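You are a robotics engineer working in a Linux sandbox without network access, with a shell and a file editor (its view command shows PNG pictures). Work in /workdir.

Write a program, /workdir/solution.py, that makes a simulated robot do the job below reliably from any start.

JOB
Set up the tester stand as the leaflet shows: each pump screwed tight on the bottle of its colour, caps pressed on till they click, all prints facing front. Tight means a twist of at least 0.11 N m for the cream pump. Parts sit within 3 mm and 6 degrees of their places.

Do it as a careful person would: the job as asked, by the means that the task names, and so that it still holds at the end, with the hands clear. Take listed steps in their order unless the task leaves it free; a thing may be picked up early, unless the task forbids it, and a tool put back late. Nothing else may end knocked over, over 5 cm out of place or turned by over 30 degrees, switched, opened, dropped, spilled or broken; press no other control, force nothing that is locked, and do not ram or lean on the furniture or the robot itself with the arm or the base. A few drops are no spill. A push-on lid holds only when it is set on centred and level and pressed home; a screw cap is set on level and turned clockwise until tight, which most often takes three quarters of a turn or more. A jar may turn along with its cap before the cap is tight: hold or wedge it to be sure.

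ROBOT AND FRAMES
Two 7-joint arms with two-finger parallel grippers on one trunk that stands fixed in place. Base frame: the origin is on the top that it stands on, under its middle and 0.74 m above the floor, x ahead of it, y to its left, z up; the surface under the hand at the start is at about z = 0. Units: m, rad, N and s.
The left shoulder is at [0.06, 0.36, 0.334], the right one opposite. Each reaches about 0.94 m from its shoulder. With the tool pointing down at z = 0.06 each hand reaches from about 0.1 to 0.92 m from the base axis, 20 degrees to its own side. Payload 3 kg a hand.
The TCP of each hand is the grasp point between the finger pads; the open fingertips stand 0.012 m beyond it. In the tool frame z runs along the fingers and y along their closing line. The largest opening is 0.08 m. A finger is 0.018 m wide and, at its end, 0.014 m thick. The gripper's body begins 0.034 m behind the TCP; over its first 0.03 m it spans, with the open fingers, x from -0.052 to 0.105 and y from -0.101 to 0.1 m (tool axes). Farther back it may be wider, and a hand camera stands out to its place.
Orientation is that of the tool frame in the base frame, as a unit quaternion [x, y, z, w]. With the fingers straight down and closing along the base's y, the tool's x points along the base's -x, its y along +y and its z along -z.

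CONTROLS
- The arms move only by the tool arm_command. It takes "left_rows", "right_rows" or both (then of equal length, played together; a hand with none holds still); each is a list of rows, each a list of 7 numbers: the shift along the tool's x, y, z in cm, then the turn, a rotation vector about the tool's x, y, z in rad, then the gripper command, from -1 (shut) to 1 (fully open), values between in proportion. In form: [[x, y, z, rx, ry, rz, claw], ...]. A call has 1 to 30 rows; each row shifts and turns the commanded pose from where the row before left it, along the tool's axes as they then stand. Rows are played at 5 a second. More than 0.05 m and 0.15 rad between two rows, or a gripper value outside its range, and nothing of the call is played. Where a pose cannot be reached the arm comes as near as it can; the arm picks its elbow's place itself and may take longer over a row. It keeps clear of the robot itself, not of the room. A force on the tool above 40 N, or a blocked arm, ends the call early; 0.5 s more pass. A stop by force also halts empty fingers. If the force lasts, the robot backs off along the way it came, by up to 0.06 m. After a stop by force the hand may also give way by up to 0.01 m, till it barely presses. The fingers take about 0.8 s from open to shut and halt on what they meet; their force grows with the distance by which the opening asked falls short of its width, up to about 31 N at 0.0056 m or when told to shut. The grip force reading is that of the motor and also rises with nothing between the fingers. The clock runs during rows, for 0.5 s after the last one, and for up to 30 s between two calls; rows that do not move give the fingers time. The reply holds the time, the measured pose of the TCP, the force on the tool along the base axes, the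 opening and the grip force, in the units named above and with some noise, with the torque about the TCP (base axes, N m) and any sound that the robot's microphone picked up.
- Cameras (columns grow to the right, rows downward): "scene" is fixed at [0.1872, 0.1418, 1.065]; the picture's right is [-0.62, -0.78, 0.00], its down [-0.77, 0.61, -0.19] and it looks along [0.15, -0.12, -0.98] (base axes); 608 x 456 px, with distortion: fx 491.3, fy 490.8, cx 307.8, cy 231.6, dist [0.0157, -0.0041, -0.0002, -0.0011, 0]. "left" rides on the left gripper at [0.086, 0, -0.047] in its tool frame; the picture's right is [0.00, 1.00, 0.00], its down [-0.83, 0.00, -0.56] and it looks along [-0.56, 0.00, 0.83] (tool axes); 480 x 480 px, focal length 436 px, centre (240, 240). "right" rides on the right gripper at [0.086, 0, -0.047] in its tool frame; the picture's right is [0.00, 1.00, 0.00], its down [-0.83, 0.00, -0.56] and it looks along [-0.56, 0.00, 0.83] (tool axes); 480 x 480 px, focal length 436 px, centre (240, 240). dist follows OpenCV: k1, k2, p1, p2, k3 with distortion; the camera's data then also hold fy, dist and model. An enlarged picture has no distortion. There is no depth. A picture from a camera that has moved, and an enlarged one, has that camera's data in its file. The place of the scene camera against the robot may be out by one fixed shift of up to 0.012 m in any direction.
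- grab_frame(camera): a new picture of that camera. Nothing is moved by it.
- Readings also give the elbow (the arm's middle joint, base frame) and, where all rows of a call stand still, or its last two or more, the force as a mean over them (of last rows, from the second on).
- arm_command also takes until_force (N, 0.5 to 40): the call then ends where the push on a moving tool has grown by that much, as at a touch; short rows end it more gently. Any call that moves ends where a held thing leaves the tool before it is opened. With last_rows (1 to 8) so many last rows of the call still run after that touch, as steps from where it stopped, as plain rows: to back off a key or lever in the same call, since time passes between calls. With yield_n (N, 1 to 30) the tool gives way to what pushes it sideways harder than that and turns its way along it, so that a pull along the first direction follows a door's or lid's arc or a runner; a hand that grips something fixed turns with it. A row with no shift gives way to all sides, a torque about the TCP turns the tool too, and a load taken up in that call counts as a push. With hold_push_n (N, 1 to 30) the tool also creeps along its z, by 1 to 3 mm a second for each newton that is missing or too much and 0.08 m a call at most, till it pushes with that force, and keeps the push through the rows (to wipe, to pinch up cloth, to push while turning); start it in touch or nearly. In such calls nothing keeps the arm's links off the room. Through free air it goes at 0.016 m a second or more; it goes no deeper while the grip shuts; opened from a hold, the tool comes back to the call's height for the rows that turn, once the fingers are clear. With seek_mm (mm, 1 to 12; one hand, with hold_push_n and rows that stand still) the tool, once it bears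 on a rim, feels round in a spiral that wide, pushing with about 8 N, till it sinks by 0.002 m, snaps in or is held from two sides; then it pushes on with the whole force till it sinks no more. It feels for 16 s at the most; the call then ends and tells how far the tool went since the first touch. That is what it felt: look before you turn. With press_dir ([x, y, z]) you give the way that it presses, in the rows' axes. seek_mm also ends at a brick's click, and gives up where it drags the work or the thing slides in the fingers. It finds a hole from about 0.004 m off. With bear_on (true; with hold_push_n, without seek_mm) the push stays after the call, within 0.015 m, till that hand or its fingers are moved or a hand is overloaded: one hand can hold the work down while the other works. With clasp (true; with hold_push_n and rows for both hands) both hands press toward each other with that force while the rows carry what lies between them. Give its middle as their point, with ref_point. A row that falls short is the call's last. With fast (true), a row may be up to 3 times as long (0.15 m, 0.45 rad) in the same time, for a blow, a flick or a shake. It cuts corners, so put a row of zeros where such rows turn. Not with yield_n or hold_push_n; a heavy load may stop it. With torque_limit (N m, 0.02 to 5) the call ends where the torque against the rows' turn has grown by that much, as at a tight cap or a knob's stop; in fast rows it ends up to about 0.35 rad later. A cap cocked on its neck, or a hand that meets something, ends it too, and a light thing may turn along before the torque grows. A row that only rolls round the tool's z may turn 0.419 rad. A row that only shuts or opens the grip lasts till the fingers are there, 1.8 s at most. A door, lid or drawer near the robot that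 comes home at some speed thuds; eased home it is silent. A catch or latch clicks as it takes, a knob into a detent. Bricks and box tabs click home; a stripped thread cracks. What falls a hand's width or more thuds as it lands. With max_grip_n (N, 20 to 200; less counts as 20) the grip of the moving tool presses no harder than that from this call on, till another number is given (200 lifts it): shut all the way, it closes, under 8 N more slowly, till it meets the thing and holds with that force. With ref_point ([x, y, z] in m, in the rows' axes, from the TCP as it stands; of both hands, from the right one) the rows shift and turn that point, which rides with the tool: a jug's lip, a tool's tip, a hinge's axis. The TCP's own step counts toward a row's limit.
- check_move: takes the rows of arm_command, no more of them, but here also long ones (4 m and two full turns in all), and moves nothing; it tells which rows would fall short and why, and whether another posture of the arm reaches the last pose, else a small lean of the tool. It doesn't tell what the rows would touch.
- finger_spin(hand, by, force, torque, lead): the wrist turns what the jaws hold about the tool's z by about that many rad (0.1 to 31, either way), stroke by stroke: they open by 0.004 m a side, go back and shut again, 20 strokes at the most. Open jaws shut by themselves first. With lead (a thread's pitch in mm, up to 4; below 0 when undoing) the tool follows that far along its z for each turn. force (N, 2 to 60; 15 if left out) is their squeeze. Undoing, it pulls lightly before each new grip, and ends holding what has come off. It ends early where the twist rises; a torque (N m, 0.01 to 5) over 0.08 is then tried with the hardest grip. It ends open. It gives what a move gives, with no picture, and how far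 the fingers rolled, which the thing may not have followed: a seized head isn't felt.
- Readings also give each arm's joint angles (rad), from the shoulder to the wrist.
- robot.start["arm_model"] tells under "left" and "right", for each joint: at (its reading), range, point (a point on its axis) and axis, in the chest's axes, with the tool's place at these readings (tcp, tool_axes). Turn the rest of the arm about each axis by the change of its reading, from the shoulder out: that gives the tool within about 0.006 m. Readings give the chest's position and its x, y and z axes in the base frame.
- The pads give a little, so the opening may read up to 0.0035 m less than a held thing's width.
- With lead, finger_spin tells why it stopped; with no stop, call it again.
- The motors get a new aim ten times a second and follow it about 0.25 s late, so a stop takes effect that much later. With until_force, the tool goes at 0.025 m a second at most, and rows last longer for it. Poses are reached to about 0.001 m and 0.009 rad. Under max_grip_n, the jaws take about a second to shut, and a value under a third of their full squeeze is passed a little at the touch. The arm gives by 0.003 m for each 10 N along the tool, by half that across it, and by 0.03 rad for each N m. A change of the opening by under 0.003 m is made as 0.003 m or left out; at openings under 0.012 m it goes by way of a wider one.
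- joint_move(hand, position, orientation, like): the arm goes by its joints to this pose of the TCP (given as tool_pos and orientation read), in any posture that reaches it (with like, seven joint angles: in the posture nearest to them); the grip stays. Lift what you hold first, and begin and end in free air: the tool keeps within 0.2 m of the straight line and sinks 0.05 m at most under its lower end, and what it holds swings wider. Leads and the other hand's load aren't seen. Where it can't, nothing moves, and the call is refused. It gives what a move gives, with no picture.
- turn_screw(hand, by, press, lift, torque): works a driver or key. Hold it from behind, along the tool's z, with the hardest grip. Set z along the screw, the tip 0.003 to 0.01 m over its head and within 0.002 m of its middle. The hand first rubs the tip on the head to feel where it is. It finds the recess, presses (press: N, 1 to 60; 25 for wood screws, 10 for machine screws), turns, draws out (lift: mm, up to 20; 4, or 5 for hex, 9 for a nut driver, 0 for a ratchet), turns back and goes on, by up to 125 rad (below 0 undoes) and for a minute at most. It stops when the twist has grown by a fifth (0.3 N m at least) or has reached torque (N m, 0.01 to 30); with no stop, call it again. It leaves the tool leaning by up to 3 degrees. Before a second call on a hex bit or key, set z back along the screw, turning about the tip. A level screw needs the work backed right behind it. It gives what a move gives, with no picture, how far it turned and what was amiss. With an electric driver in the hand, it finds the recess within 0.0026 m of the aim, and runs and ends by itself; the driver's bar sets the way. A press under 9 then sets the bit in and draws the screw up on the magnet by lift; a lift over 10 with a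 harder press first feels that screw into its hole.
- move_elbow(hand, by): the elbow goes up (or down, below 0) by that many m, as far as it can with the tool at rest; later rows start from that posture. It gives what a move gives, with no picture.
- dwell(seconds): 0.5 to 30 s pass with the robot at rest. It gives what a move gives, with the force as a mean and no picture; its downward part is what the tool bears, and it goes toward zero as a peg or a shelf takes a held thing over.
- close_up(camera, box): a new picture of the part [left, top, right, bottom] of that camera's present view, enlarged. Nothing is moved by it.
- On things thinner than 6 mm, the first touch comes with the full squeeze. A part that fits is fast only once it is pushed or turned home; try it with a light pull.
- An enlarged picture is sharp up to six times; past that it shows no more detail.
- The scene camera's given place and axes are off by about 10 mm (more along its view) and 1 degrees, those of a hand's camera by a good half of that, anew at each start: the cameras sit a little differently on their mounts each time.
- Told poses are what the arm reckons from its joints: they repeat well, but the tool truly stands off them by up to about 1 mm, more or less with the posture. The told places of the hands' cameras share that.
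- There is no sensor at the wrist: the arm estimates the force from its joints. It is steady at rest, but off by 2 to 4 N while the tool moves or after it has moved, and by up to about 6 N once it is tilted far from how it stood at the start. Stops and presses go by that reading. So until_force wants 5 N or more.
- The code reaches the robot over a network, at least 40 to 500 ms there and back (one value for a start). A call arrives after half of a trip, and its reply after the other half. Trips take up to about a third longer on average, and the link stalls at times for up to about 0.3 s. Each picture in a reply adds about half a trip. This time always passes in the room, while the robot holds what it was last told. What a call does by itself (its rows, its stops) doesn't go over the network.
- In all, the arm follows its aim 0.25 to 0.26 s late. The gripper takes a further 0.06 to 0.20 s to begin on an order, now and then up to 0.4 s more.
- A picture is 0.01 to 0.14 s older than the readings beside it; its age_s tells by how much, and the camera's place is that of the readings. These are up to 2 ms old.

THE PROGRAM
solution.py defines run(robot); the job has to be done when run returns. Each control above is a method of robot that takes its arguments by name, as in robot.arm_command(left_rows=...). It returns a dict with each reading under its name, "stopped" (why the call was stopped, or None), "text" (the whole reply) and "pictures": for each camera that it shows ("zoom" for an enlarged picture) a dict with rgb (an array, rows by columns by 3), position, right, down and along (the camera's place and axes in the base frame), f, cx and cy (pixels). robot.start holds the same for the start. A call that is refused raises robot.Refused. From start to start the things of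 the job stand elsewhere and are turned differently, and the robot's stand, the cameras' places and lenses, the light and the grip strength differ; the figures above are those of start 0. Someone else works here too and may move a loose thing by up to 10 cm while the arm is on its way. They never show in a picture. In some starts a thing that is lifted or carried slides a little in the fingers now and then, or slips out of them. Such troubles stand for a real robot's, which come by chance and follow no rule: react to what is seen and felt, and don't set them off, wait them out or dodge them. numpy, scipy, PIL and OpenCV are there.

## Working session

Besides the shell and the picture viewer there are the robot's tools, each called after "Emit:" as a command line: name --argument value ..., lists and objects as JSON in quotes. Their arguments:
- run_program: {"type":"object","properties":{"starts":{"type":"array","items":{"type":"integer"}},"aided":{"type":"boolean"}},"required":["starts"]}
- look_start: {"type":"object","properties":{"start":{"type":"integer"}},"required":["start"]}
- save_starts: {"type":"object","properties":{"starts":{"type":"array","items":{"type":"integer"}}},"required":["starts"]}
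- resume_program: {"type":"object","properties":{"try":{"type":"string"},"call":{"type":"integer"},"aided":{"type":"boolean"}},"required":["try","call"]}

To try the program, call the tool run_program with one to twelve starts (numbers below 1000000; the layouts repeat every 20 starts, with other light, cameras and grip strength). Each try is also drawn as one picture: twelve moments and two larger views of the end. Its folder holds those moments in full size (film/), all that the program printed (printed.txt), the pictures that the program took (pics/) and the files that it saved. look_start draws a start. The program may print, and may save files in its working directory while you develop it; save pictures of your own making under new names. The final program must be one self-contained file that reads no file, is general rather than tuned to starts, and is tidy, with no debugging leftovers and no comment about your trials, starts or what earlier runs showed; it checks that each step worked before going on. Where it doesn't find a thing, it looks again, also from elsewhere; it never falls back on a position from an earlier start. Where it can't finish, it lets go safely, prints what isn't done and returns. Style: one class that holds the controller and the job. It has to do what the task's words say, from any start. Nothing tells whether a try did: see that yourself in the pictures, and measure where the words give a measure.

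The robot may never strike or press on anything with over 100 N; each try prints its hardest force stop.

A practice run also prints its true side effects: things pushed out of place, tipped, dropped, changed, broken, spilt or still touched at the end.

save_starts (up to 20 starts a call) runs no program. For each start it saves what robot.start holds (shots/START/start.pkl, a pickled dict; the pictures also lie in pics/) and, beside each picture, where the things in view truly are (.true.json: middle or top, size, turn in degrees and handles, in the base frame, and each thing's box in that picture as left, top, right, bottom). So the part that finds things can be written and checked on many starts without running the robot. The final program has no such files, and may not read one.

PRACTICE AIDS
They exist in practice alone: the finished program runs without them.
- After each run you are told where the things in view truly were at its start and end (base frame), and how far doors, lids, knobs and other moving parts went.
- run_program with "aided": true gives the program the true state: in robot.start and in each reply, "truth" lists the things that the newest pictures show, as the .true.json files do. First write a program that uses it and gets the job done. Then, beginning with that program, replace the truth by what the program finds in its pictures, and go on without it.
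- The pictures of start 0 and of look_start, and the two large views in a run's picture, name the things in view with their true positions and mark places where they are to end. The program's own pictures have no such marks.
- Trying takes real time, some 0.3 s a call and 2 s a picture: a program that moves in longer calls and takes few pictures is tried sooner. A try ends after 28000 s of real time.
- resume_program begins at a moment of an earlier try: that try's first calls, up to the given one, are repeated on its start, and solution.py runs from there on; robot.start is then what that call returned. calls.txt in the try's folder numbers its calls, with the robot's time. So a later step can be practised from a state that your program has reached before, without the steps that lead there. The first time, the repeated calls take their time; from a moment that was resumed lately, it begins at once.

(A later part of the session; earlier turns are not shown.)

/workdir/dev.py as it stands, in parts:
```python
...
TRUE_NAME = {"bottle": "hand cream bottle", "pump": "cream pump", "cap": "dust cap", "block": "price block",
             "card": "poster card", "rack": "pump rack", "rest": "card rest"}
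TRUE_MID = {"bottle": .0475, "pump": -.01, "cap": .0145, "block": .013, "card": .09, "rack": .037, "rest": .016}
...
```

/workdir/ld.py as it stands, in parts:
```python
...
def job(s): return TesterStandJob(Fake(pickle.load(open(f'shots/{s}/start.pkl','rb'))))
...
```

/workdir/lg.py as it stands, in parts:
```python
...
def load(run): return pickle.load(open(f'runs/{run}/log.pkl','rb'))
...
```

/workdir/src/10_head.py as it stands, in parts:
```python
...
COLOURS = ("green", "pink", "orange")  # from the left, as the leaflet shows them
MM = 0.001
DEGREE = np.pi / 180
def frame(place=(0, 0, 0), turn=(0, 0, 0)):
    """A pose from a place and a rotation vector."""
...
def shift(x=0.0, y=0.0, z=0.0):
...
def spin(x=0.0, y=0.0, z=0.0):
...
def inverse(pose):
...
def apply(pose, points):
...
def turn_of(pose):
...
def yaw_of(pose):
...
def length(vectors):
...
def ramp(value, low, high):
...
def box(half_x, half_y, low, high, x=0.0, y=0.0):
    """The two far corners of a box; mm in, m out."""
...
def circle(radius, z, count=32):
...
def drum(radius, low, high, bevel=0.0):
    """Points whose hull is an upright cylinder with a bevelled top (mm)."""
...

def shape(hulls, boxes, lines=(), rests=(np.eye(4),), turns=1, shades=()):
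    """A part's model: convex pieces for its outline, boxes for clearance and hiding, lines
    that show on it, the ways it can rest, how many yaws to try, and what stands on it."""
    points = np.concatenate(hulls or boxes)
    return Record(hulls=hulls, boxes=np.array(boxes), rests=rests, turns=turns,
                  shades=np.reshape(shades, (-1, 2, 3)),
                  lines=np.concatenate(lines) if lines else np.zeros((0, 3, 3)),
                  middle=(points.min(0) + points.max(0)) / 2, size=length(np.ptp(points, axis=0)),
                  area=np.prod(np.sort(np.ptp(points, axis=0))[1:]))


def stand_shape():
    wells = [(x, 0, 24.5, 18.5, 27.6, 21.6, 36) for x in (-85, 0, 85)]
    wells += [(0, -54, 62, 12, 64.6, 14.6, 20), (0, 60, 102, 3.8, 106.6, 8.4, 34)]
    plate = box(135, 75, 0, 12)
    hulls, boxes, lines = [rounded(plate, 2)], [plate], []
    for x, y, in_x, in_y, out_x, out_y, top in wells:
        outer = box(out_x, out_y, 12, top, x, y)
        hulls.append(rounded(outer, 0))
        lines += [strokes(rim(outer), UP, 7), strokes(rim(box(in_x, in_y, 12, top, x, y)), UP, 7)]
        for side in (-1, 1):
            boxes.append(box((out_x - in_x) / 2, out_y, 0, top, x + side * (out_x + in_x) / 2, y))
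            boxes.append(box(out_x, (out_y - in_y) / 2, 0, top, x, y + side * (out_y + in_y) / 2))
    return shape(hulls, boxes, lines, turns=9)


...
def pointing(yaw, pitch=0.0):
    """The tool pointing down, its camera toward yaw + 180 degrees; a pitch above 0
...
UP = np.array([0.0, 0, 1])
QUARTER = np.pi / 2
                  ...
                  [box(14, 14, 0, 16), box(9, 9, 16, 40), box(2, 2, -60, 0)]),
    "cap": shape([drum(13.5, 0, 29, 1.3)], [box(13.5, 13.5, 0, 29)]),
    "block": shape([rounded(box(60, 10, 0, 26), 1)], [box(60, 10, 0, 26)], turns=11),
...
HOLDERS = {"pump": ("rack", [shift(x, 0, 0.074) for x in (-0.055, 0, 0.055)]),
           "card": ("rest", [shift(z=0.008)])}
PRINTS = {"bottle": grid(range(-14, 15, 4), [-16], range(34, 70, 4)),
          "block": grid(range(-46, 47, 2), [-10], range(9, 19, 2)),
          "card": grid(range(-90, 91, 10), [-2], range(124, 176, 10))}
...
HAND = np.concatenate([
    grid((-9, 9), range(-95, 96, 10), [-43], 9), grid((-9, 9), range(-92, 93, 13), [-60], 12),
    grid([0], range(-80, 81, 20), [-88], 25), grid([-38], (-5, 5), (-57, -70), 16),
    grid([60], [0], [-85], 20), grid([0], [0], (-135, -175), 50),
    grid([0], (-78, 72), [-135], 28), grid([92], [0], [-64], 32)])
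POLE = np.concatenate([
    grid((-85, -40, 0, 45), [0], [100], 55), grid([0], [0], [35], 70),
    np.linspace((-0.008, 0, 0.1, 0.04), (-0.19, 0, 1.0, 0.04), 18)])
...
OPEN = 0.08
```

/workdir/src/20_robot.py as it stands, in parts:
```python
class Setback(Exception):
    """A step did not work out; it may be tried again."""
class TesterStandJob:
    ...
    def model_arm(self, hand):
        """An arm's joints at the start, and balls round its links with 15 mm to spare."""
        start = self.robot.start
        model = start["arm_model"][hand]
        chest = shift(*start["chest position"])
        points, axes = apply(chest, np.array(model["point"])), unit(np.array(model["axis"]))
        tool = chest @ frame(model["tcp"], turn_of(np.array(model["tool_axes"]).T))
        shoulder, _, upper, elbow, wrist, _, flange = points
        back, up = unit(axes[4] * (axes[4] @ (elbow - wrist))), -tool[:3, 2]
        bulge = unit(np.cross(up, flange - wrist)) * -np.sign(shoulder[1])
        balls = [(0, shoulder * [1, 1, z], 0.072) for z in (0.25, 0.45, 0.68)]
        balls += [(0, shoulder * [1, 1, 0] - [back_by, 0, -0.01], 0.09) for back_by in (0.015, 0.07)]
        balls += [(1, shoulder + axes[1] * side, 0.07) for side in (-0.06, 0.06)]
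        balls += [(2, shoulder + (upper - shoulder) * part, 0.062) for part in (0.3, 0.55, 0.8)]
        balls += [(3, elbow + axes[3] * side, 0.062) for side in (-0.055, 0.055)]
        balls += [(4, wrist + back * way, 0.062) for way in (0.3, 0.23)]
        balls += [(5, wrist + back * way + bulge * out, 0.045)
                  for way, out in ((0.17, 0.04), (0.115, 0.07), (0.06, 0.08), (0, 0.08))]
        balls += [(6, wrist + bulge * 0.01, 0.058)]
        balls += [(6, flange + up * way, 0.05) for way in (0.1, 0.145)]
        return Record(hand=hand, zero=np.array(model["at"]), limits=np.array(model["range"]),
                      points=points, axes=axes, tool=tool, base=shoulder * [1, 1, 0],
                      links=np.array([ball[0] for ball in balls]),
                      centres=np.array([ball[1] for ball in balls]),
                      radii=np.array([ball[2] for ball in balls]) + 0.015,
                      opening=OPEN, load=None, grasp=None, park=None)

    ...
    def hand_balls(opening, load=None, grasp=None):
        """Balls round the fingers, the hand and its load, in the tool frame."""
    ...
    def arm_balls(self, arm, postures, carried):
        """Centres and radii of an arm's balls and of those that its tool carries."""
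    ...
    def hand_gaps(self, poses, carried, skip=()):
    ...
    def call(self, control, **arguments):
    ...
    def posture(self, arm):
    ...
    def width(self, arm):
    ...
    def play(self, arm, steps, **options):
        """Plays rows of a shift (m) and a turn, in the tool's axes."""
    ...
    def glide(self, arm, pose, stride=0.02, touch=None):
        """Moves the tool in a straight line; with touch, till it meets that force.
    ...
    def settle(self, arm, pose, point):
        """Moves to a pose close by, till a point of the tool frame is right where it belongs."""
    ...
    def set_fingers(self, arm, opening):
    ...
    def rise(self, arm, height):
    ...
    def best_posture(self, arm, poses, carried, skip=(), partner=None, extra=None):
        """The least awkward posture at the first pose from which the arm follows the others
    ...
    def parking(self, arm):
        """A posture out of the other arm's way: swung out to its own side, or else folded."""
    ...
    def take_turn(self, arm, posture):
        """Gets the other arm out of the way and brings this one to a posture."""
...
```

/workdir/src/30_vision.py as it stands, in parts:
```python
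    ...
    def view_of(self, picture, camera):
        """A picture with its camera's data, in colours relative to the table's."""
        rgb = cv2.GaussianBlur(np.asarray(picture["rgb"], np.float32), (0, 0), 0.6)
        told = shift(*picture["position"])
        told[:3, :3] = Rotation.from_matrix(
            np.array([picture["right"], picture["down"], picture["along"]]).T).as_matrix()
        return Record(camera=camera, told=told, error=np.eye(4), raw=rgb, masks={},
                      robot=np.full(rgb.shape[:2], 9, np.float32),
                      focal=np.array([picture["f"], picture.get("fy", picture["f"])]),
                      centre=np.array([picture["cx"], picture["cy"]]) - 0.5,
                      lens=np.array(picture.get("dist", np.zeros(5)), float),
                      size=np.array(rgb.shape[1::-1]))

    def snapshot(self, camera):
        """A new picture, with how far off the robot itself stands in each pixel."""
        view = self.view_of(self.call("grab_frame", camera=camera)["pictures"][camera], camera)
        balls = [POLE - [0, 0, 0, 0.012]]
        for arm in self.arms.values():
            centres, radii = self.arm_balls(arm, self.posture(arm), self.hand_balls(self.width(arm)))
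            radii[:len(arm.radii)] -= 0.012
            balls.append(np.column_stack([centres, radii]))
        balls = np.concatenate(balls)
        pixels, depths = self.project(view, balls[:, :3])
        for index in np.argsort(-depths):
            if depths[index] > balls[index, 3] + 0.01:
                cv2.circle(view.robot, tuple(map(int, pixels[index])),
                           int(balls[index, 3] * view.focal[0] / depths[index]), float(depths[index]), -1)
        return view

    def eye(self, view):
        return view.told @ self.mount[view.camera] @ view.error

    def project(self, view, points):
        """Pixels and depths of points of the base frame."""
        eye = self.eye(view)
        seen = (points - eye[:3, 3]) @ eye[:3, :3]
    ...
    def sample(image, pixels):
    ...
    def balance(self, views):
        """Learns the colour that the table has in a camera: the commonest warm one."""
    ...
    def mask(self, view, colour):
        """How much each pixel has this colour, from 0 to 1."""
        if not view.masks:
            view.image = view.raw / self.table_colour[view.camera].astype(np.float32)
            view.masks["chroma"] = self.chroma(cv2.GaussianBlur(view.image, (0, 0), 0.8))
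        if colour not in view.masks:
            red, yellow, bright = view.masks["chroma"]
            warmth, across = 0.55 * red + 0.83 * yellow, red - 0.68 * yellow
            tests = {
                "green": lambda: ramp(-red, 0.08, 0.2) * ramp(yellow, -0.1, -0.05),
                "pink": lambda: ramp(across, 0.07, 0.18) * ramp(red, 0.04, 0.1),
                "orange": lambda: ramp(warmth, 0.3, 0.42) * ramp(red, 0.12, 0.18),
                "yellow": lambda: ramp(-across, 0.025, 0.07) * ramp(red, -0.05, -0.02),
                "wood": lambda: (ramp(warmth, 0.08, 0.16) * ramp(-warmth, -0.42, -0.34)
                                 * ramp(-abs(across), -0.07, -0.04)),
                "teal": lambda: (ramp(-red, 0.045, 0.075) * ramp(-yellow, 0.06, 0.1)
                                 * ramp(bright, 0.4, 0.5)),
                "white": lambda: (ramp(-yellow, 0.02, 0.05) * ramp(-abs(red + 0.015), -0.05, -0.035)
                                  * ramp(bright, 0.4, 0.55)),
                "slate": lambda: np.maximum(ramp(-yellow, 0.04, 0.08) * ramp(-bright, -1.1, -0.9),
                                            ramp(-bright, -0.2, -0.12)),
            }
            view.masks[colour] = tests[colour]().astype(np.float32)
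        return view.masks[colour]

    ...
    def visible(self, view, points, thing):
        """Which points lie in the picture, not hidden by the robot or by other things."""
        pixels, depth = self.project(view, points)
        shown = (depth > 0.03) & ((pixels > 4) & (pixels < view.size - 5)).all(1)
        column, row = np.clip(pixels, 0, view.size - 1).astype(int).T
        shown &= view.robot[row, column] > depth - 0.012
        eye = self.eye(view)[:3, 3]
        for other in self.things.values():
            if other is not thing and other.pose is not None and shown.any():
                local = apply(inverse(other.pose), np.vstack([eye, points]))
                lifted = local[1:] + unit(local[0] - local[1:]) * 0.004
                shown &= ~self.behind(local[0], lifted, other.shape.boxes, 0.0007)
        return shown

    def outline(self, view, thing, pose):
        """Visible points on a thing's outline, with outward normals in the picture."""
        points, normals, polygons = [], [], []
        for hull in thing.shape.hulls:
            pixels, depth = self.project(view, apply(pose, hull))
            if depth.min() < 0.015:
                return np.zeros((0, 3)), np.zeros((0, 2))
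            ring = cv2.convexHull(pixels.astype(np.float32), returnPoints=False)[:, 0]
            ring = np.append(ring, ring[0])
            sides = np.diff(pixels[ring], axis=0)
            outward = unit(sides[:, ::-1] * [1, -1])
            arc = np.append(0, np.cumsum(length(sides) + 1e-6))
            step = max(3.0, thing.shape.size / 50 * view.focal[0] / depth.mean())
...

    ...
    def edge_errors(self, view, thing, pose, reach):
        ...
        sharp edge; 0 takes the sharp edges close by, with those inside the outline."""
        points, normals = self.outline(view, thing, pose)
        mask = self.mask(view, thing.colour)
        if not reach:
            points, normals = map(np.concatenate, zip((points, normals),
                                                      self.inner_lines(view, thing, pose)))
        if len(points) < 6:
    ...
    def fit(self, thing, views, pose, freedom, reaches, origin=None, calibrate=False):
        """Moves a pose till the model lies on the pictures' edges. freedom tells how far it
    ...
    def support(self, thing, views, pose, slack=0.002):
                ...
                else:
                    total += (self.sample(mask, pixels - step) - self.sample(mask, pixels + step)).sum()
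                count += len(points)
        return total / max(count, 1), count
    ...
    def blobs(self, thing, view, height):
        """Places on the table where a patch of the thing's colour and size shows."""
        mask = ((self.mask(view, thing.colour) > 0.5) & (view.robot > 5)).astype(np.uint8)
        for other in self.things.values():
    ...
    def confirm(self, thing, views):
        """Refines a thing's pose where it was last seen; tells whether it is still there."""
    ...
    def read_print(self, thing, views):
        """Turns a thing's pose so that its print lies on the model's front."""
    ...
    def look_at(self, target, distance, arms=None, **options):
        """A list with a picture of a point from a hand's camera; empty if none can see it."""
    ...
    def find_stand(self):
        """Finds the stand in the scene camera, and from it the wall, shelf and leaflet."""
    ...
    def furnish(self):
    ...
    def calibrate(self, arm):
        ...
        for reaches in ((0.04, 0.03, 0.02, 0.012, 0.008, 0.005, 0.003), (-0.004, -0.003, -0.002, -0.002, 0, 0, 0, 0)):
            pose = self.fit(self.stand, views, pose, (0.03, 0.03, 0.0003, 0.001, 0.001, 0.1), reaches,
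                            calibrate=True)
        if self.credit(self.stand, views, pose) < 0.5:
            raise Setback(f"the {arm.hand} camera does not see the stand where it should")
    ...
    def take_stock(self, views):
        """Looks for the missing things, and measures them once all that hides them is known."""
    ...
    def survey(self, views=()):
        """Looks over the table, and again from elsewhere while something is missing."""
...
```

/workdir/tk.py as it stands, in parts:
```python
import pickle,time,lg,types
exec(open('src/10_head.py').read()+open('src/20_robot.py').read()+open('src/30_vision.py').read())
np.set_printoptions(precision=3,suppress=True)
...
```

View /workdir/pics/a.png

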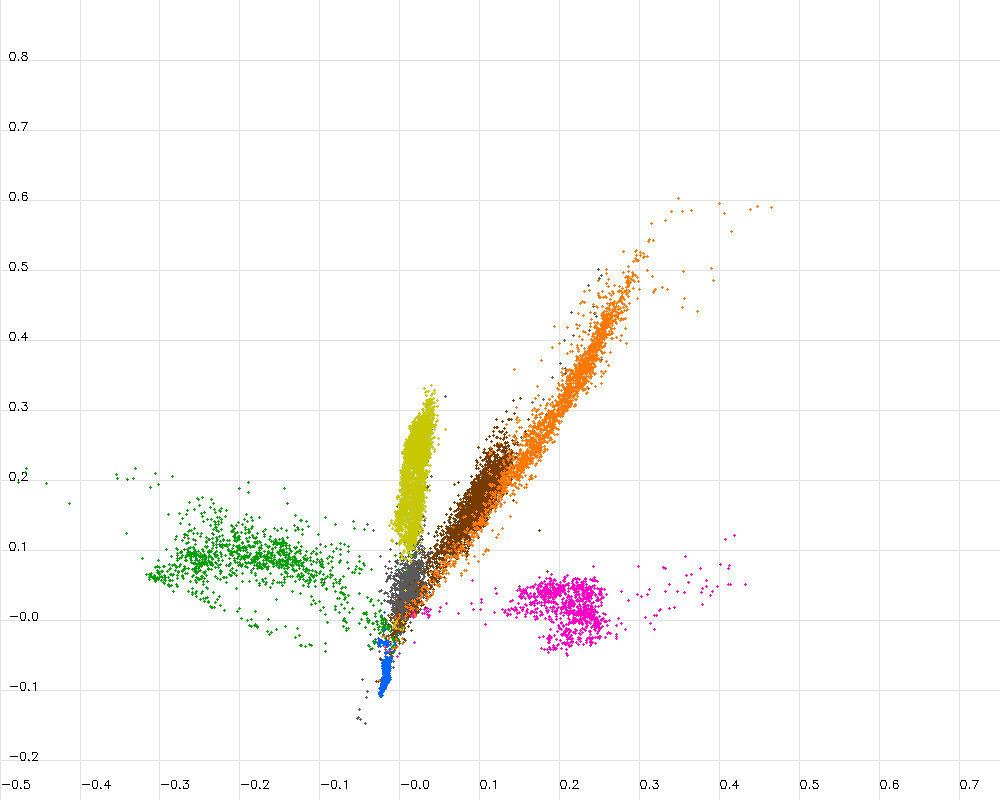

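```bash
cd /workdir && python - <<'E'
s=open('src/30_vision.py').read()
s=s.replace('"green": lambda: ramp(-red, 0.08, 0.2) * ramp(yellow, -0.1, -0.05),','"green": lambda: ramp(-red, 0.05, 0.14) * ramp(yellow, -0.08, -0.03),')
s=s.replace('"pink": lambda: ramp(across, 0.07, 0.18) * ramp(red, 0.04, 0.1),','"pink": lambda: ramp(across, 0.05, 0.14) * ramp(red, 0.04, 0.1),')
s=s.replace('"orange": lambda: ramp(warmth, 0.3, 0.42) * ramp(red, 0.12, 0.18),','"orange": lambda: ramp(warmth, 0.22, 0.34) * ramp(red, 0.11, 0.17),')
s=s.replace('"yellow": lambda: ramp(-across, 0.025, 0.07) * ramp(red, -0.05, -0.02),','"yellow": lambda: ramp(-across, 0.045, 0.085) * ramp(red, -0.05, -0.02),')
old=s[s.index("    def snapshot(self"):s.index("    def eye(self")]
new='''    def snapshot(self, camera):
        """A new picture, with balls round the robot as it then stood."""
        view = self.view_of(self.call("grab_frame", camera=camera)["pictures"][camera], camera)
        for arm in self.arms.values():
            centres, radii = self.arm_balls(arm, self.posture(arm), self.hand_balls(self.width(arm)))
            radii += np.where(np.arange(len(radii)) < len(arm.radii), -0.012, 0.0025)
            view.balls = np.vstack([view.balls, np.column_stack([centres, radii])])
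        return view

    def robot_depths(self, view):
        """How far off the robot itself stands in each pixel."""
        if "robot" not in view.masks:
            view.masks["robot"] = np.full(view.size[::-1], 9, np.float32)
            pixels, depths = self.project(view, view.balls[:, :3])
            for index in np.argsort(-depths):
                radius, depth = view.balls[index, 3], depths[index]
                if depth > radius + 0.01:
                    cv2.circle(view.masks["robot"], tuple(map(int, pixels[index])),
                               int(radius * view.focal[0] / depth), float(depth), -1)
        return view.masks["robot"]

'''
s=s.replace(old,new)
s=s.replace("""raw=rgb, masks={},
                      robot=np.full(rgb.shape[:2], 9, np.float32),
""","""raw=rgb, masks={},
                      balls=POLE - [0, 0, 0, 0.012],
""")
s=s.replace("        if not view.masks:\n","        if \"chroma\" not in view.masks:\n")
s=s.replace("view.robot[row, column]","self.robot_depths(view)[row, column]").replace("(view.robot > 5)","(self.robot_depths(view) > 5)")
s=s.replace('''            pose = self.fit(self.stand, views, pose, (0.03, 0.03, 0.0003, 0.001, 0.001, 0.1), reaches,
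                            calibrate=True)
''','''            pose = self.fit(self.stand, views, pose, (0.03, 0.03, 1e-6, 1e-6, 1e-6, 0.1), reaches,
                            calibrate=True)
            self.balance(views)
''')
s=s.replace('''    def outline(self, view, thing, pose):
        """Visible points on a thing's outline, with outward normals in the picture."""
        points, normals, polygons = [], [], []
        for hull in thing.shape.hulls:''','''    def outline(self, view, thing, pose, coloured=False):
        """Visible points on the outline of a thing or of its coloured part, with outward
        normals in the picture."""
        points, normals, polygons = [], [], []
        for hull in thing.shape.patches if coloured else thing.shape.hulls:''')
s=s.replace('''        points, normals = self.outline(view, thing, pose)
        mask = self.mask(view, thing.colour)
        if not reach:''','''        points, normals = self.outline(view, thing, pose, reach > 0)
        mask = self.mask(view, thing.colour)
        if not reach:''')
s=s.replace('''            points, normals = self.outline(view, thing, pose)
            if len(points):
                pixels, depth = self.project(view, points)
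                step''','''            points, normals = self.outline(view, thing, pose, thing.kind != "card")
            if len(points):
                pixels, depth = self.project(view, points)
                step''')
s=s.replace('''                    total += (self.sample(mask, pixels - step) - self.sample(mask, pixels + step)).sum()
''','''                    inside = np.maximum(self.sample(mask, pixels - step), self.sample(mask, pixels - 2 * step))
                    total += (inside - self.sample(mask, pixels + step)).sum()
''')
open('src/30_vision.py','w').write(s)
s=open('src/10_head.py').read()
old=s[s.index("def shape(hulls"):s.index("def stand_shape")]
new='''def shape(hulls, boxes, lines=(), rests=(np.eye(4),), turns=1, shades=(), patches=None):
    """A part's model: convex pieces for its outline, boxes for clearance and hiding, lines
    that show on it, the ways it can rest, how many yaws to try, boxes for what stands on it,
    and the pieces that show its colour, if not all do."""
    points = np.concatenate(patches or hulls or boxes)
    extent = np.ptp(points, axis=0)
    return Record(hulls=hulls, boxes=np.array(boxes), rests=rests, turns=turns,
                  shades=np.reshape(shades, (-1, 2, 3)), patches=patches or hulls,
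                  lines=np.concatenate(lines) if lines else np.zeros((0, 3, 3)),
                  middle=points.min(0) + extent / 2, size=length(extent), area=np.prod(np.sort(extent)[1:]))


'''
s=s.replace(old,new)
s=s.replace('''    "cap": shape([drum(13.5, 0, 29, 1.3)], [box(13.5, 13.5, 0, 29)]),''','''    "cap": shape([drum(13.5, 0, 29, 1.3)], [box(13.5, 13.5, 0, 29)], patches=[drum(13.5, 24, 29, 1.3)]),''')
open('src/10_head.py','w').write(s)
E
python t3.py 012_start0 012_start1 012_start10 012_start17
```

```text
012_start0 6s rack [ 0.  -0.2  0. ] yaw -179.7 c0.91 | rest [-0.1 -0.2  0. ] yaw 0.4 c0.95 | card [-0.2 -0.4  0. ] yaw 0.2 c0.86 f0.4 | block [ 0.1 -0.2  0. ] yaw -0.0 c0.96 f0.2 | green bottle [ 1.2 -0.4 -0.5] yaw -1.2 c0.86 f0.0 | green pump NONE | pink bottle [ 0.9 -0.  -0.5] yaw 0.6 c0.94 f0.3 | pink pump [ 0.4 -0.9  0. ] c0.95 | orange bottle [ 0.2 -0.6 -0.5] yaw -0.8 c0.88 f0.6 | orange pump [-0.1 -0.6  0. ] c0.85 | cap 1 [-0.8 -0.5 -0.5] c0.75 | cap 2 [-0.  -0.4 -0.5] c0.74 | cap 3 [-0.5 -0.8 -0.5] c0.67
012_start1 8s rack [ 0.2  0.6 -0. ] yaw 179.9 c0.82 | rest [-0.4  1.9 -0. ] yaw 0.1 c0.92 | card [ 0.8  1.1 -0. ] yaw -0.5 c0.79 f0.5 | block [-0.4  1.3  0. ] yaw -178.9 c0.74 f1.9 | green bottle [-0.8  2.3 -0.5] yaw 9.1 c0.71 f1.3 | green pump [ 1.3 -0.5 -0. ] c0.70 | pink bottle [-0.3  2.7 -0.5] yaw -7.4 c0.71 f0.2 | pink pump [ 3.1  0.2 -0. ] c0.73 | orange bottle [-1.4  3.5 -0.5] yaw 4.8 c0.68 f1.0 | orange pump [ 2.  -0.4 -0. ] c0.68 | cap 1 [-1.7  0.7 -0.5] c0.66 | cap 2 [ 0.2  2.4 -0.5] c0.56 | cap 3 [-0.2  3.8 -0.5] c0.57
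012_start10 6s rack [-1.  -0.5  0. ] yaw 179.6 c0.95 | rest [0.8 0.5 0. ] yaw 0.5 c0.86 | card [1.1 1.  0. ] yaw 0.4 c0.74 f0.0 | block [ 0.2 -0.6  0. ] yaw -0.1 c0.79 f2.5 | green bottle [-0.7  0.5 -0.5] yaw -0.2 c0.84 f0.3 | green pump [ 0.9 -0.5  0. ] c0.68 | pink bottle [-0.3  0.2 -0.5] yaw 0.1 c0.89 f0.0 | pink pump [-0.1 -0.8  0. ] c0.86 | orange bottle [-0.2  0.7 -0.5] yaw 4.7 c0.71 f0.5 | orange pump [ 0.1 -0.   0. ] c0.68 | cap 1 [-0.6  0.3 -0.5] c0.81 | cap 2 [-0.3 -0.6 -0.5] c0.74 | cap 3 [-0.7 -0.2 -0.5] c0.68
012_start17 5s rack [ 0.4  0.6 -0. ] yaw 0.1 c0.95 | rest [ 0.4  1.  -0. ] yaw -0.3 c0.96 | card [ 0.8  0.8 -0. ] yaw -0.2 c0.87 f0.0 | block [ 0.2 -0.   0. ] yaw 0.1 c0.94 f0.3 | green bottle [ 0.3 -0.2 -0.5] yaw -1.3 c0.92 f0.3 | green pump [ 0.2  0.6 -0. ] c0.81 | pink bottle [ 0.7  0.5 -0.5] yaw 1.3 c0.92 f0.4 | pink pump [ 0.6 -0.3 -0. ] c0.85 | orange bottle [ 0.1  0.9 -0.5] yaw -0.5 c0.74 f3.8 | orange pump [ 0.2  0.5 -0. ] c0.74 | cap 1 [ 0.1 -0.  -0.5] c0.74 | cap 2 [-0.5  0.2 -0.5] c0.79 | cap 3 [-0.2  0.2 -0.5] c0.82
```

```bash
cd /workdir && cat >> src/10_head.py <<'E'


def handling(grips, widths, pitches, clear, stages, rests_at=0):
    """How a kind of part is handled (mm, degrees): its grips as (x, height, yaw), its widths
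    along x and y, how the hand may lean, how far it must be lifted, the heights over its
    seat at which it is measured, and how far over its seat it first comes to rest."""
    return Record(grips=grips, widths=np.array(widths) * MM, pitches=pitches, clear=clear * MM,
                  stages=np.array(stages) * MM, rests_at=rests_at * MM, round=widths[0] == widths[1])


HANDLING = {
    "bottle": handling([(0, 72, yaw) for yaw in (0, 90, 180, 270)], (44, 32), (0, 15, 30, 45, 60), 55, [30]),
    "pump": handling([(0, 14.5, 0)], (28, 28), (0, 15, 30), 90, [80, 18], 8),
    "cap": handling([(0, 20, 0)], (27, 27), (0, 15, 30, 45), 50, [30, 11], 2.8),
    "block": handling([(x, 26, yaw) for x in (-42.5, 42.5) for yaw in (0, 180)], (120, 20), (0, 15, 30), 75, [14]),
    "card": handling([(x, 170, yaw) for x in (0, -25, 25) for yaw in (0, 180)], (200, 4), (0, 15, 30), 55, [30]),
}
HIGH = 0.135  # a lift that clears all that stands on the table but the card
IN_HAND = (0.004, 0.001, 0.004, 0.004, 0.08, 0.004)  # how a held part may slide, in the tool's axes
# The finished bottles leave the hand no room over the price slot, so the block goes in
# leaning on its front edge and tips back when it is let go.
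BLOCK_LEAN = shift(y=-0.0082) @ spin(x=20 * DEGREE) @ shift(y=0.01)
PITCH_OF_THREAD, TWIST, STROKE = 3.0, 0.18, 2.3  # mm, N m, rad
E
cat > src/40_job.py <<'E'

    # Taking and setting down

    def middle(self, thing):
        return apply(thing.pose, thing.shape.middle[None])[0]

    def search(self, thing, views=()):
        """Finds a thing that is not where it was last seen: near there, or anywhere."""
        group = [thing]
        if thing.kind in HOLDERS:
            holder = self.things[HOLDERS[thing.kind][0]]
            group = [holder] + [other for other in self.things.values()
                                if other.kind == thing.kind and not other.placed]
        views, last = list(views), self.middle(thing) * [1, 1, 0]
        for member in group:
            member.pose = None
        for leans in ((0, 15), (30, 40)):
            views += self.look_at(last, 0.42, leans=leans)
            self.take_stock(views)
            if thing.pose is not None:
                return
        self.survey()
        if thing.pose is None:
            raise Setback(f"the {thing.name} was not found")

    def inspect(self, thing):
        """Looks at a thing's faces till it is clear which of them bears the print."""
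        if thing.pose is None:
            self.survey()
        if thing.pose is None:
            raise Setback(f"the {thing.name} was not found")
        for sides in ((-90, 90), (-120, -60, 60, 120), (-90,), (90,), (-130, -50, 50, 130)):
            if thing.kind not in PRINTS or thing.front > 0.8:
                return
            target = apply(thing.pose, PRINTS[thing.kind][:, :3]).mean(0)
            views = self.look_at(target, 0.2 + thing.shape.size / 2, leans=(50, 35), thing=thing,
                                 headings=yaw_of(thing.pose) + np.array(sides) * DEGREE)
            if views and self.confirm(thing, views):
                self.read_print(thing, views)
            elif views:
                self.search(thing, views)
        if thing.front < 0.2:
            raise Setback(f"the print of the {thing.name} cannot be seen")

    @staticmethod
    def grip_width(thing, grasp):
        return HANDLING[thing.kind].widths[abs(grasp[:2, 1]).argmax()]

    def access(self, arm, thing, pose, grasp, spare, skip):
        """The best way for an arm to bring a grasp straight down on a thing in this pose,
        with the fingers so much wider than it; None if there is none."""
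        kind, other = HANDLING[thing.kind], self.other(arm)
        opening = self.grip_width(thing, grasp) + 2 * spare
        hand, loaded = self.hand_balls(opening), self.hand_balls(opening, thing, grasp)
        ways = []
        for top in (max(HIGH - pose[2, 3] - thing.shape.boxes[:, 0, 2].min(), kind.clear + 0.03), kind.clear):
            for yaw in np.arange(0, 360, 30 if kind.round else 360) * DEGREE:
                turned_pose = pose @ spin(z=yaw)
                line = np.array([shift(z=z) @ turned_pose @ grasp for z in np.linspace(top, 0, 13)])
                gap = self.hand_gaps(line, hand, [thing, *skip]).min()
                if min(gap, self.hand_gaps(line[-1:], HAND).min()) < 0.001:
                    continue
                found = self.best_posture(arm, line[::4], loaded, [thing],
                                          None if other.load else self.parking(other))
                if found:
                    ways.append(Record(cost=found[0] + 250 * max(0.012 - gap, 0) + (top == kind.clear),
                                       posture=found[1], pose=turned_pose, top=top, opening=opening))
            if ways:
                return min(ways, key=lambda way: way.cost)
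        return None

    def way_in(self, arm, thing, grasp, seat, base):
        spare = 0.003 if thing.kind == "block" else 0.005
        return self.access(arm, thing, seat, grasp, spare, [base] if base.kind != "stand" else [])

    def plan(self, thing, seat, base):
        """The arm, the grasp and the way down to a thing that also serve for its seat."""
        kind, plans = HANDLING[thing.kind], []
        holders = [self.things[HOLDERS[thing.kind][0]]] if thing.kind in HOLDERS else []
        for lean in kind.pitches:
            for arm, (x, height, yaw), pitch in product(self.arms.values(), kind.grips, {lean, -lean}):
                corner = 9 * np.sin(lean * DEGREE) + 12 * (np.cos(lean * DEGREE) - 1)
                grasp = shift(x * MM, 0, (height + corner) * MM) @ pointing(yaw * DEGREE, pitch * DEGREE)
                take = (self.access(arm, thing, thing.pose, grasp, 0.011, holders)
                        or self.access(arm, thing, thing.pose, grasp, 0.005, holders))
                give = take and self.way_in(arm, thing, grasp, seat, base)
                if give:
                    cost = take.cost + give.cost + lean / 12 + 0.6 * (arm is not self.active)
                    plans.append((cost + 0.04 * abs(x) * (thing.kind == "card"), arm, grasp, take))
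            if plans and min(plan[0] for plan in plans) < 5 + lean / 8:
                break
        if not plans:
            raise Setback(f"no arm can take the {thing.name} to its place")
        return min(plans, key=lambda plan: plan[0])[1:]

    def take(self, thing, seat, base):
        """Picks a thing up; gives the arm that holds it."""
        for _ in range(4):
            self.inspect(thing)
            arm, grasp, way = self.plan(thing, seat, base)
            self.take_turn(arm, way.posture)
            self.set_fingers(arm, way.opening)
            thing.pose, views = way.pose, []
            tip_clear = thing.shape.boxes[:, 1, 2].max() - grasp[2, 3] + 0.025
            for height in (way.top, min(tip_clear, way.top)):
                if views:
                    self.glide(arm, shift(z=height) @ thing.pose @ grasp)
                views.append(self.snapshot(arm.hand))
                if not (self.confirm(thing, views[-1:]) and self.confirm(thing, views)):
                    self.glide(arm, shift(z=way.top) @ way.pose @ grasp)
                    self.search(thing, views[-1:])
                    break
            else:
                self.grip(arm, thing, grasp, height)
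                self.rise(arm, way.top)
                self.measure_load(arm)
                return arm
        raise Setback(f"the {thing.name} does not stay where it was seen")

    def grip(self, arm, thing, grasp, height):
        """Goes down round a thing and closes the fingers on it."""
        pose = thing.pose @ grasp
        self.settle(arm, shift(z=height) @ pose, np.zeros(3))
        if self.glide(arm, pose, 0.005, touch=7):
            raise Setback(f"the fingers met something on their way to the {thing.name}")
        self.settle(arm, pose, np.zeros(3))
        self.set_fingers(arm, 0.0)
        if abs(self.width(arm) + 0.001 - self.grip_width(thing, grasp)) > 0.0027:
            raise Setback(f"the fingers did not close on the {thing.name}")
        off = inverse(self.tool(arm)) @ pose
        arm.load, arm.grasp, thing.placed = thing, grasp @ shift(-off[0, 3], 0, -off[2, 3]), False
        arm.held_width = self.width(arm)

    def measure_load(self, arm, views=None):
        """Measures how a part lies in the fingers, since it may have slid."""
        thing = arm.load
        if self.width(arm) < arm.held_width - 0.002 - 0.1 * arm.held_width:
            arm.load = None
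            raise Setback(f"the {thing.name} slipped out of the fingers")
        if thing.kind == "card" and not views:
            return
        views, tool = views or [self.snapshot(arm.hand)], self.tool(arm)
        starts = [(0, 0, 0)] + list(product((0, -0.006, 0.006), (0, 0.008), (0, -0.12, 0.12)))[1:]
        fits = []
        for x, z, turn in starts:
            pose = tool @ frame((x, 0, z), (0, turn, 0)) @ inverse(arm.grasp)
            pose = self.fit(thing, views, pose, IN_HAND, (0.006, 0.004, 0.002, -0.002, -0.001, 0, 0), tool)
            fits.append((self.credit(thing, views, pose, 0.001), pose))
            if fits[0][0] > 0.6:
                break
        credit, pose = max(fits, key=lambda fit: fit[0])
        if credit < 0.3:
            raise Setback(f"the {thing.name} cannot be made out in the fingers")
        thing.pose, arm.grasp = pose, inverse(pose) @ tool

    def watch(self, arm, seat):
        """Pictures of a held part over its seat. The card stands edge-on to the camera of its
        own hand, so the other hand looks at it."""
        if arm.load.kind != "card":
            return [self.snapshot(arm.hand)]
        other = self.other(arm)
        if self.active is other:
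            return [self.snapshot(other.hand)]
        return self.look_at((seat @ shift(z=0.1))[:3, 3], 0.36, [other], leans=(50, 65, 35), thing=arm.load,
                            headings=yaw_of(seat) + np.array([90, 70, 110, 50, 130]) * DEGREE)

    def aim(self, base, views, seat):
        """A seat, corrected by where the thing that bears it shows in these pictures."""
        freedom = (0.0015, 0.0015, 1e-6, 1e-6, 1e-6, 0.005 if base is self.stand else 0.03)
        pose = self.fit(base, views, base.pose, freedom, (-0.002, -0.0015, 0, 0))
        return shift(*(pose @ inverse(base.pose) @ seat)[:3, 3] - seat[:3, 3]) @ seat

    def set_in(self, arm, seat, base):
        """Carries the held part over its seat and lowers it till it rests there."""
        thing, kind = arm.load, HANDLING[arm.load.kind]
        way = self.way_in(arm, thing, arm.grasp, seat, base)
        if not way:
            raise Setback(f"the {thing.name} cannot be set in as it lies in the fingers")
        self.take_turn(arm, way.posture)
        target = way.pose
        for height in (way.top, *kind.stages):
            for _ in range(3):
                self.glide(arm, shift(z=height) @ target @ arm.grasp, 0.012)
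                before, views = arm.grasp, self.watch(arm, seat)
                self.measure_load(arm, views)
                target = self.aim(base, views, way.pose)
                if length((before - arm.grasp)[:3, 3]) < 0.001 and length(turn_of(inverse(before) @ arm.grasp)) < 0.02:
                    break
        self.settle(arm, shift(z=height) @ target @ arm.grasp, inverse(arm.grasp)[:3, 3])
        goal = shift(z=kind.rests_at - 0.004 if kind.rests_at else 0.0003) @ target @ arm.grasp
        self.glide(arm, goal, 0.002, touch=6)
        above = thing.pose[2, 3] - seat[2, 3] - kind.rests_at
        if above > 0.0025:
            raise Setback(f"the {thing.name} stopped {above / MM:.0f} mm short of its seat")
        return way

    def let_go(self, arm, way):
        """Opens the fingers and rises; gives pictures of the part from close by and from above."""
        self.set_fingers(arm, way.opening)
        arm.load, views = None, []
        self.play(arm, [np.zeros(6)] * 2)
        for height in (0.04, way.top - 0.04):
            self.rise(arm, height)
            views.append(self.snapshot(arm.hand))
        return views

    def sits(self, thing, views, seat):
        """Measures a part that was set in; tells whether it is in its seat."""
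        pose = self.fit(thing, views, seat, (0.003, 0.003, 0.003, 0.03, 0.03, 0.05),
                        (0.004, 0.003, 0.002, -0.002, -0.001, 0, 0)[3 * (thing.kind == "card"):])
        off = apply(inverse(seat) @ pose, thing.shape.middle[None])[0] - thing.shape.middle
        turn = turn_of(inverse(seat) @ pose)[:2 if HANDLING[thing.kind].round else 3]
        thing.pose = pose
        return self.credit(thing, views, pose) > 0.35 and length(off) < 0.0026 and length(turn) < 5 * DEGREE

    # The steps of the leaflet

    def holder_of(self, thing):
        return next((arm for arm in self.arms.values() if arm.load is thing), None)

    def install(self, thing, seat, base, entry=np.eye(4)):
        """Brings a part to its seat and sees that it sits there."""
        arm = self.holder_of(thing) or self.take(thing, seat @ entry, base)
        way = self.set_in(arm, seat @ entry, base)
        if thing.kind == "cap":
            self.press_home(arm)
        views = self.let_go(arm, way)
        if thing.kind == "card":
            views = [self.snapshot(self.other(arm).hand)]
        if thing.kind == "pump":
            seat = seat @ shift(z=HANDLING["pump"].rests_at)
        if not self.sits(thing, views, seat):
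            raise Setback(f"the {thing.name} does not sit in its place")
        thing.pose, thing.placed = seat @ spin(z=0), True

    def press_home(self, arm):
        """Presses the held cap down, a little at a time, till it clicks."""
        down = np.append(-UP @ self.tool(arm)[:3, :3], np.zeros(3))
        push = lambda: self.readings[f"{arm.hand}_contact_force"][2]
        for _ in range(14):
            clicked = self.play(arm, [down * 0.001]).get("heard")
            if clicked or push() > 33:
                break
        self.play(arm, [down * -0.0003 * max(push() - 4, 0)])
        if not clicked:
            raise Setback("a cap did not click")

    def plan_strokes(self, pump, seat):
        """The arm, its posture over a pump, and the arc through which the hand can turn there."""
        grip, step = seat @ shift(z=HANDLING["pump"].grips[0][1] * MM), 10 * DEGREE
        bottle, hand = self.things[f"{pump.colour} bottle"], self.hand_balls(0.044)
        poses = np.array([shift(*grip[:3, 3]) @ pointing(-index * step) for index in range(36)])
        gaps = np.min([self.hand_gaps(shift(z=z) @ poses, hand, [pump, bottle]).min(1)
                       for z in (0, 0.03, 0.06)], 0)
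        plans = []
        for arm, first in product(self.arms.values(), range(0, 36, 2)):
            free = np.cumprod(np.roll(gaps, -first) > 0.004).sum()
            arc, sense = min(STROKE, (free - 2) * step), -np.sign(arm.base[1])

            def lack(postures):
                end = postures[:, 6] + sense * arc
                return 20 * np.maximum(np.maximum(arm.limits[6, 0] - end, end - arm.limits[6, 1]) + 0.45, 0)

            line = [shift(z=z) @ poses[first] for z in (0.08, 0.04, 0)]
            found = arc > 0.3 and self.best_posture(arm, line, hand, [], self.parking(self.other(arm)), lack)
            if found:
                plans.append((found[0] + 8 / arc + 0.6 * (arm is not self.active), arm, found[1], line[-1], arc))
        if not plans:
            raise Setback(f"no hand can turn the {pump.name}")
        return min(plans, key=lambda plan: plan[0])[1:]

    def tighten(self, pump, seat):
        """Screws a pump down stroke by stroke, till the twist rises."""
        arm, posture, lowest, arc = self.plan_strokes(pump, seat)
        self.take_turn(arm, posture)
        self.set_fingers(arm, 0.044)
        views = [self.snapshot(arm.hand)]
        seat = self.aim(pump, views, pump.pose) @ inverse(pump.pose) @ seat
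        lowest[:2, 3] = seat[:2, 3]
        above = pump.pose[2, 3] - seat[2, 3]
        if self.glide(arm, shift(z=above) @ lowest, 0.005, touch=7):
            raise Setback(f"the fingers met something on their way to the {pump.name}")
        for _ in range(int(24 / arc)):
            self.settle(arm, shift(z=max(above, arc / 2 / np.pi * PITCH_OF_THREAD * MM)) @ lowest, np.zeros(3))
            reply = self.call("finger_spin", hand=arm.hand, by=arc, force=20, torque=TWIST, lead=PITCH_OF_THREAD)
            above -= reply["fingers rolled"] / 2 / np.pi * PITCH_OF_THREAD * MM
            tight = "torque" in (reply["stopped"] or "")
            self.set_fingers(arm, 0.044)
            if tight:
                break
            back = turn_of(inverse(self.tool(arm)) @ lowest)[2]
            self.play(arm, [np.array([0, 0, 0, 0, 0, back / 7])] * 7)
        views = self.let_go(arm, Record(opening=0.044, top=0.08))
        if not (self.sits(pump, views, seat) and tight):
            raise Setback(f"the {pump.name} is not screwed down")
        pump.pose = seat

    def steps(self):
        """The leaflet's steps as (what it does, how)."""
        things, stand = self.things, self.stand
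        seats = {colour: stand.pose @ shift(x, 0, 0.012) for colour, x in zip(COLOURS, (-0.085, 0, 0.085))}
        for colour, seat in seats.items():
            yield f"the {colour} bottle in its socket", (self.install, things[f"{colour} bottle"], seat, stand)
        for colour, seat in seats.items():
            pump, neck = things[f"{colour} pump"], seat @ shift(z=0.082)
            yield f"the {colour} pump on its bottle", (self.install, pump, neck, things[f"{colour} bottle"])
            yield f"the {colour} pump screwed tight", (self.tighten, pump, neck)
        for number, (colour, seat) in enumerate(seats.items(), 1):
            yield f"a cap on the {colour} pump", (self.install, things[f"cap {number}"], seat @ shift(z=0.098),
                                                  things[f"{colour} pump"])
        yield "the price block in its slot", (self.install, things["block"], stand.pose @ shift(0, -0.054, 0.012),
                                              stand, BLOCK_LEAN)
        yield "the card in its slot", (self.install, things["card"], stand.pose @ shift(0, 0.06, 0.012), stand)

    def prepare(self):
        self.find_stand()
        self.survey([view for arm in self.arms.values() for view in self.calibrate(arm)])
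        self.floor = 0.0
E
python - <<'E'
s=open('/workdir/src/20_robot.py').read()
s=s.replace("opening=OPEN, load=None, grasp=None, park=None)","opening=OPEN, load=None, grasp=None, held_width=0.0, park=None)")
open('/workdir/src/20_robot.py','w').write(s)
E
cat > t6.py <<'E'
# offline planning on the true layouts
from ld import *
import re
def layout(s):
    j=job(s); T={}
    for f in glob.glob(f'shots/{s}/**/*.true.json',recursive=True):
        d=json.load(open(f)); d=d if isinstance(d,list) else d.get('things',d)
        for t in d: T.setdefault((t['name'],*np.round(t['centre'],2)),t)
    lf=[t for t in T.values() if t['name']=='leaflet'][0]
    j.find_stand=None
    if lf['yaw']>-60: P=frame((.395,-.17,0),(0,0,-45*DEGREE))
    else: P=frame((.36,{0:.1}.get(s,min((.1,-.1,-.2,.2,0),key=lambda y:abs(y-lf['centre'][1]))),0),(0,0,-QUARTER))
    j.stand.pose=P; j.furnish(); j.floor=0
    for t in T.values():
        kind={v:k for k,v in TRUE_NAME.items()}.get(t['name'])
        if not kind: continue
        pose=frame(np.array(t['centre'])-[0,0,TRUE_MID[kind]],(0,0,t['yaw']*DEGREE))
        if kind in('bottle','cap','block','rest','rack'): pose[2,3]=0
        c=[x for x in j.things.values() if x.kind==kind and x.pose is None]
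        if c: c[0].pose=pose
    return j
if __name__=='__main__':
  for s in map(int,sys.argv[1:]):
    j=layout(s); out=[]; t0=time.time()
    j.readings=dict(j.readings)
    for a in j.arms.values(): j.readings[f'{a.hand}_joint angles']=j.parking(a)*[0.3,1,1,1,1,1,1]
    for name,(f,th,seat,*rest) in j.steps():
        if th.pose is None: out.append('?'); th.pose=seat; continue
        try:
            if f==j.tighten:
                arm,q,low,arc=j.plan_strokes(th,seat); out.append(f'{arm.hand[0]}{arc:.1f}')
            else:
                e=rest[1] if len(rest)>1 else np.eye(4)
                arm,g,way=j.plan(th,seat@e,rest[0]); w2=j.way_in(arm,th,g,seat@e,rest[0])
                out.append(f"{th.kind[:3]}:{arm.hand[0]}{np.arccos(-g[2,2])/DEGREE:.0f}°{way.cost:.0f}+{w2.cost:.0f}"); j.active=arm
        except Setback as e: out.append('FAIL '+th.kind)
        th.pose=seat; th.placed=True
    print(s,f'{time.time()-t0:.0f}s',' '.join(out))
E
export OMP_NUM_THREADS=1; (python t6.py 0 1 2 3 4 5 6 7 8 9 > o1.txt 2>&1 &  python t6.py 10 11 12 13 14 15 16 17 18 19 > o2.txt 2>&1; wait); cat o1.txt o2.txt
```

```text
0 17s bot:l0°1+1 bot:l0°1+1 bot:r15°1+1 pum:r0°1+1 r2.3 pum:r15°3+1 r2.3 pum:r0°0+1 r2.3 cap:l0°2+1 cap:l0°2+1 cap:l15°1+1 blo:r0°1+3 FAIL card
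1 12s bot:r0°1+1 bot:r0°1+1 ? FAIL pump r2.3 pum:r30°4+1 r2.3 FAIL pump l2.3 cap:r0°2+1 cap:r0°2+1 cap:r0°2+2 FAIL block car:r0°1+0
2 12s bot:l15°2+1 bot:l0°1+1 bot:l0°1+1 pum:r0°1+1 r2.3 pum:r0°1+1 r2.3 pum:r0°1+0 r2.3 cap:r0°2+1 cap:r0°2+1 cap:r0°2+0 blo:r0°1+3 car:l0°0+0
3 13s bot:l0°0+2 bot:l15°1+1 bot:l0°2+1 pum:l0°3+2 r2.3 pum:l0°3+1 l2.3 pum:l0°1+1 l2.3 cap:l0°2+2 cap:l0°2+1 cap:l0°2+1 blo:r0°2+3 FAIL card
4 12s bot:r0°2+1 bot:r15°2+1 bot:l0°1+1 pum:r0°2+1 r2.3 pum:r0°3+1 r2.3 pum:r0°0+0 r2.3 cap:r0°1+1 cap:r0°1+1 cap:r0°1+0 blo:r0°1+4 car:r0°1+0
5 13s bot:r0°1+1 bot:r0°1+1 bot:r0°1+1 pum:r0°2+0 r2.3 pum:r0°1+1 r2.3 pum:r0°1+1 r2.3 cap:r0°4+1 cap:r0°4+1 cap:r0°4+1 blo:r0°1+3 FAIL card
6 11s bot:r0°1+1 bot:l0°3+1 bot:r0°1+1 pum:r0°1+1 r2.3 pum:r0°0+0 r2.3 pum:r0°1+1 r2.3 cap:l0°2+1 cap:l0°2+1 cap:l0°2+1 ? FAIL card
7 12s bot:r0°1+1 bot:r0°1+1 ? pum:r0°0+1 r2.3 pum:r0°0+1 r2.3 pum:r0°0+0 r2.3 cap:r0°2+1 cap:r0°2+1 cap:r0°1+0 FAIL block FAIL card
8 10s bot:l0°1+1 bot:r0°1+1 bot:r0°1+1 pum:r0°0+1 r2.3 pum:r0°3+1 r2.3 pum:r0°0+0 r2.3 cap:r0°2+1 cap:r0°2+1 cap:r0°1+0 blo:l0°2+3 car:l0°1+1
9 20s bot:r0°2+1 bot:l30°3+1 bot:l0°3+2 pum:r0°0+1 r2.3 pum:r0°0+1 r2.3 pum:r0°0+0 r2.3 cap:r45°5+0 cap:r0°2+1 cap:r0°2+0 FAIL block car:r0°2+0
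10 15s bot:l15°4+1 bot:l30°2+1 bot:r0°1+1 FAIL pump r2.3 pum:r0°3+0 r2.3 pum:r30°2+1 r2.3 cap:r0°2+1 cap:l0°2+1 cap:l0°2+1 FAIL block car:l0°1+1
11 11s bot:l15°2+1 bot:l0°1+1 bot:l15°2+1 pum:l15°3+1 r2.3 pum:l15°2+1 l2.3 pum:l15°2+1 l2.3 cap:r0°2+1 ? ? FAIL block car:l0°0+0
12 18s bot:r0°1+1 bot:r0°1+1 bot:l0°1+1 pum:r0°2+0 r2.3 pum:r0°3+1 r2.3 pum:r0°0+1 r2.3 cap:l15°2+1 cap:l15°3+1 cap:r0°3+1 blo:l0°1+3 car:l0°1+0
13 11s bot:l0°1+1 bot:r0°2+2 bot:l0°2+1 pum:r0°0+1 r2.3 pum:r0°0+1 r2.3 pum:r0°0+0 r2.3 cap:r0°2+1 cap:r0°2+1 cap:r0°1+0 blo:l0°1+3 car:r0°1+0
14 14s bot:r0°1+1 bot:r0°1+1 ? pum:r0°2+0 r2.3 FAIL pump r2.3 pum:l30°1+1 l2.3 cap:l0°2+1 cap:l0°2+0 cap:l0°3+0 blo:l0°1+3 FAIL card
15 18s bot:r0°0+1 bot:r0°1+1 bot:l0°1+1 pum:r0°1+1 r2.3 pum:r0°1+1 r2.3 pum:r0°1+2 l2.3 cap:r0°4+1 cap:r15°3+1 cap:r15°3+1 blo:l0°1+2 FAIL card
16 24s bot:r0°1+1 bot:l0°1+1 bot:l0°1+1 pum:r0°0+0 r2.3 FAIL pump r2.3 pum:r15°3+1 r2.3 cap:r15°4+1 cap:r0°2+1 cap:r0°2+1 blo:r0°2+3 FAIL card
17 21s bot:r0°1+1 ? ? pum:r0°1+0 r2.3 pum:r0°1+1 r2.3 pum:r0°1+1 r2.3 cap:l15°1+1 cap:l15°4+0 cap:r15°2+0 blo:r0°1+3 car:r0°4+0
18 13s bot:r0°1+1 bot:r0°1+1 bot:l0°1+1 pum:r30°4+0 r2.3 pum:r0°3+1 r2.3 pum:r15°3+1 l2.3 cap:r0°4+1 cap:r0°2+1 cap:r15°2+1 blo:l0°1+4 ?
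19 20s bot:r30°2+1 bot:l0°2+1 bot:l0°1+1 pum:r0°1+0 r2.3 pum:r0°1+0 r2.3 pum:r0°1+1 r2.3 cap:l15°1+1 cap:l0°2+0 cap:l0°2+0 blo:r0°1+3 car:r0°1+0
```

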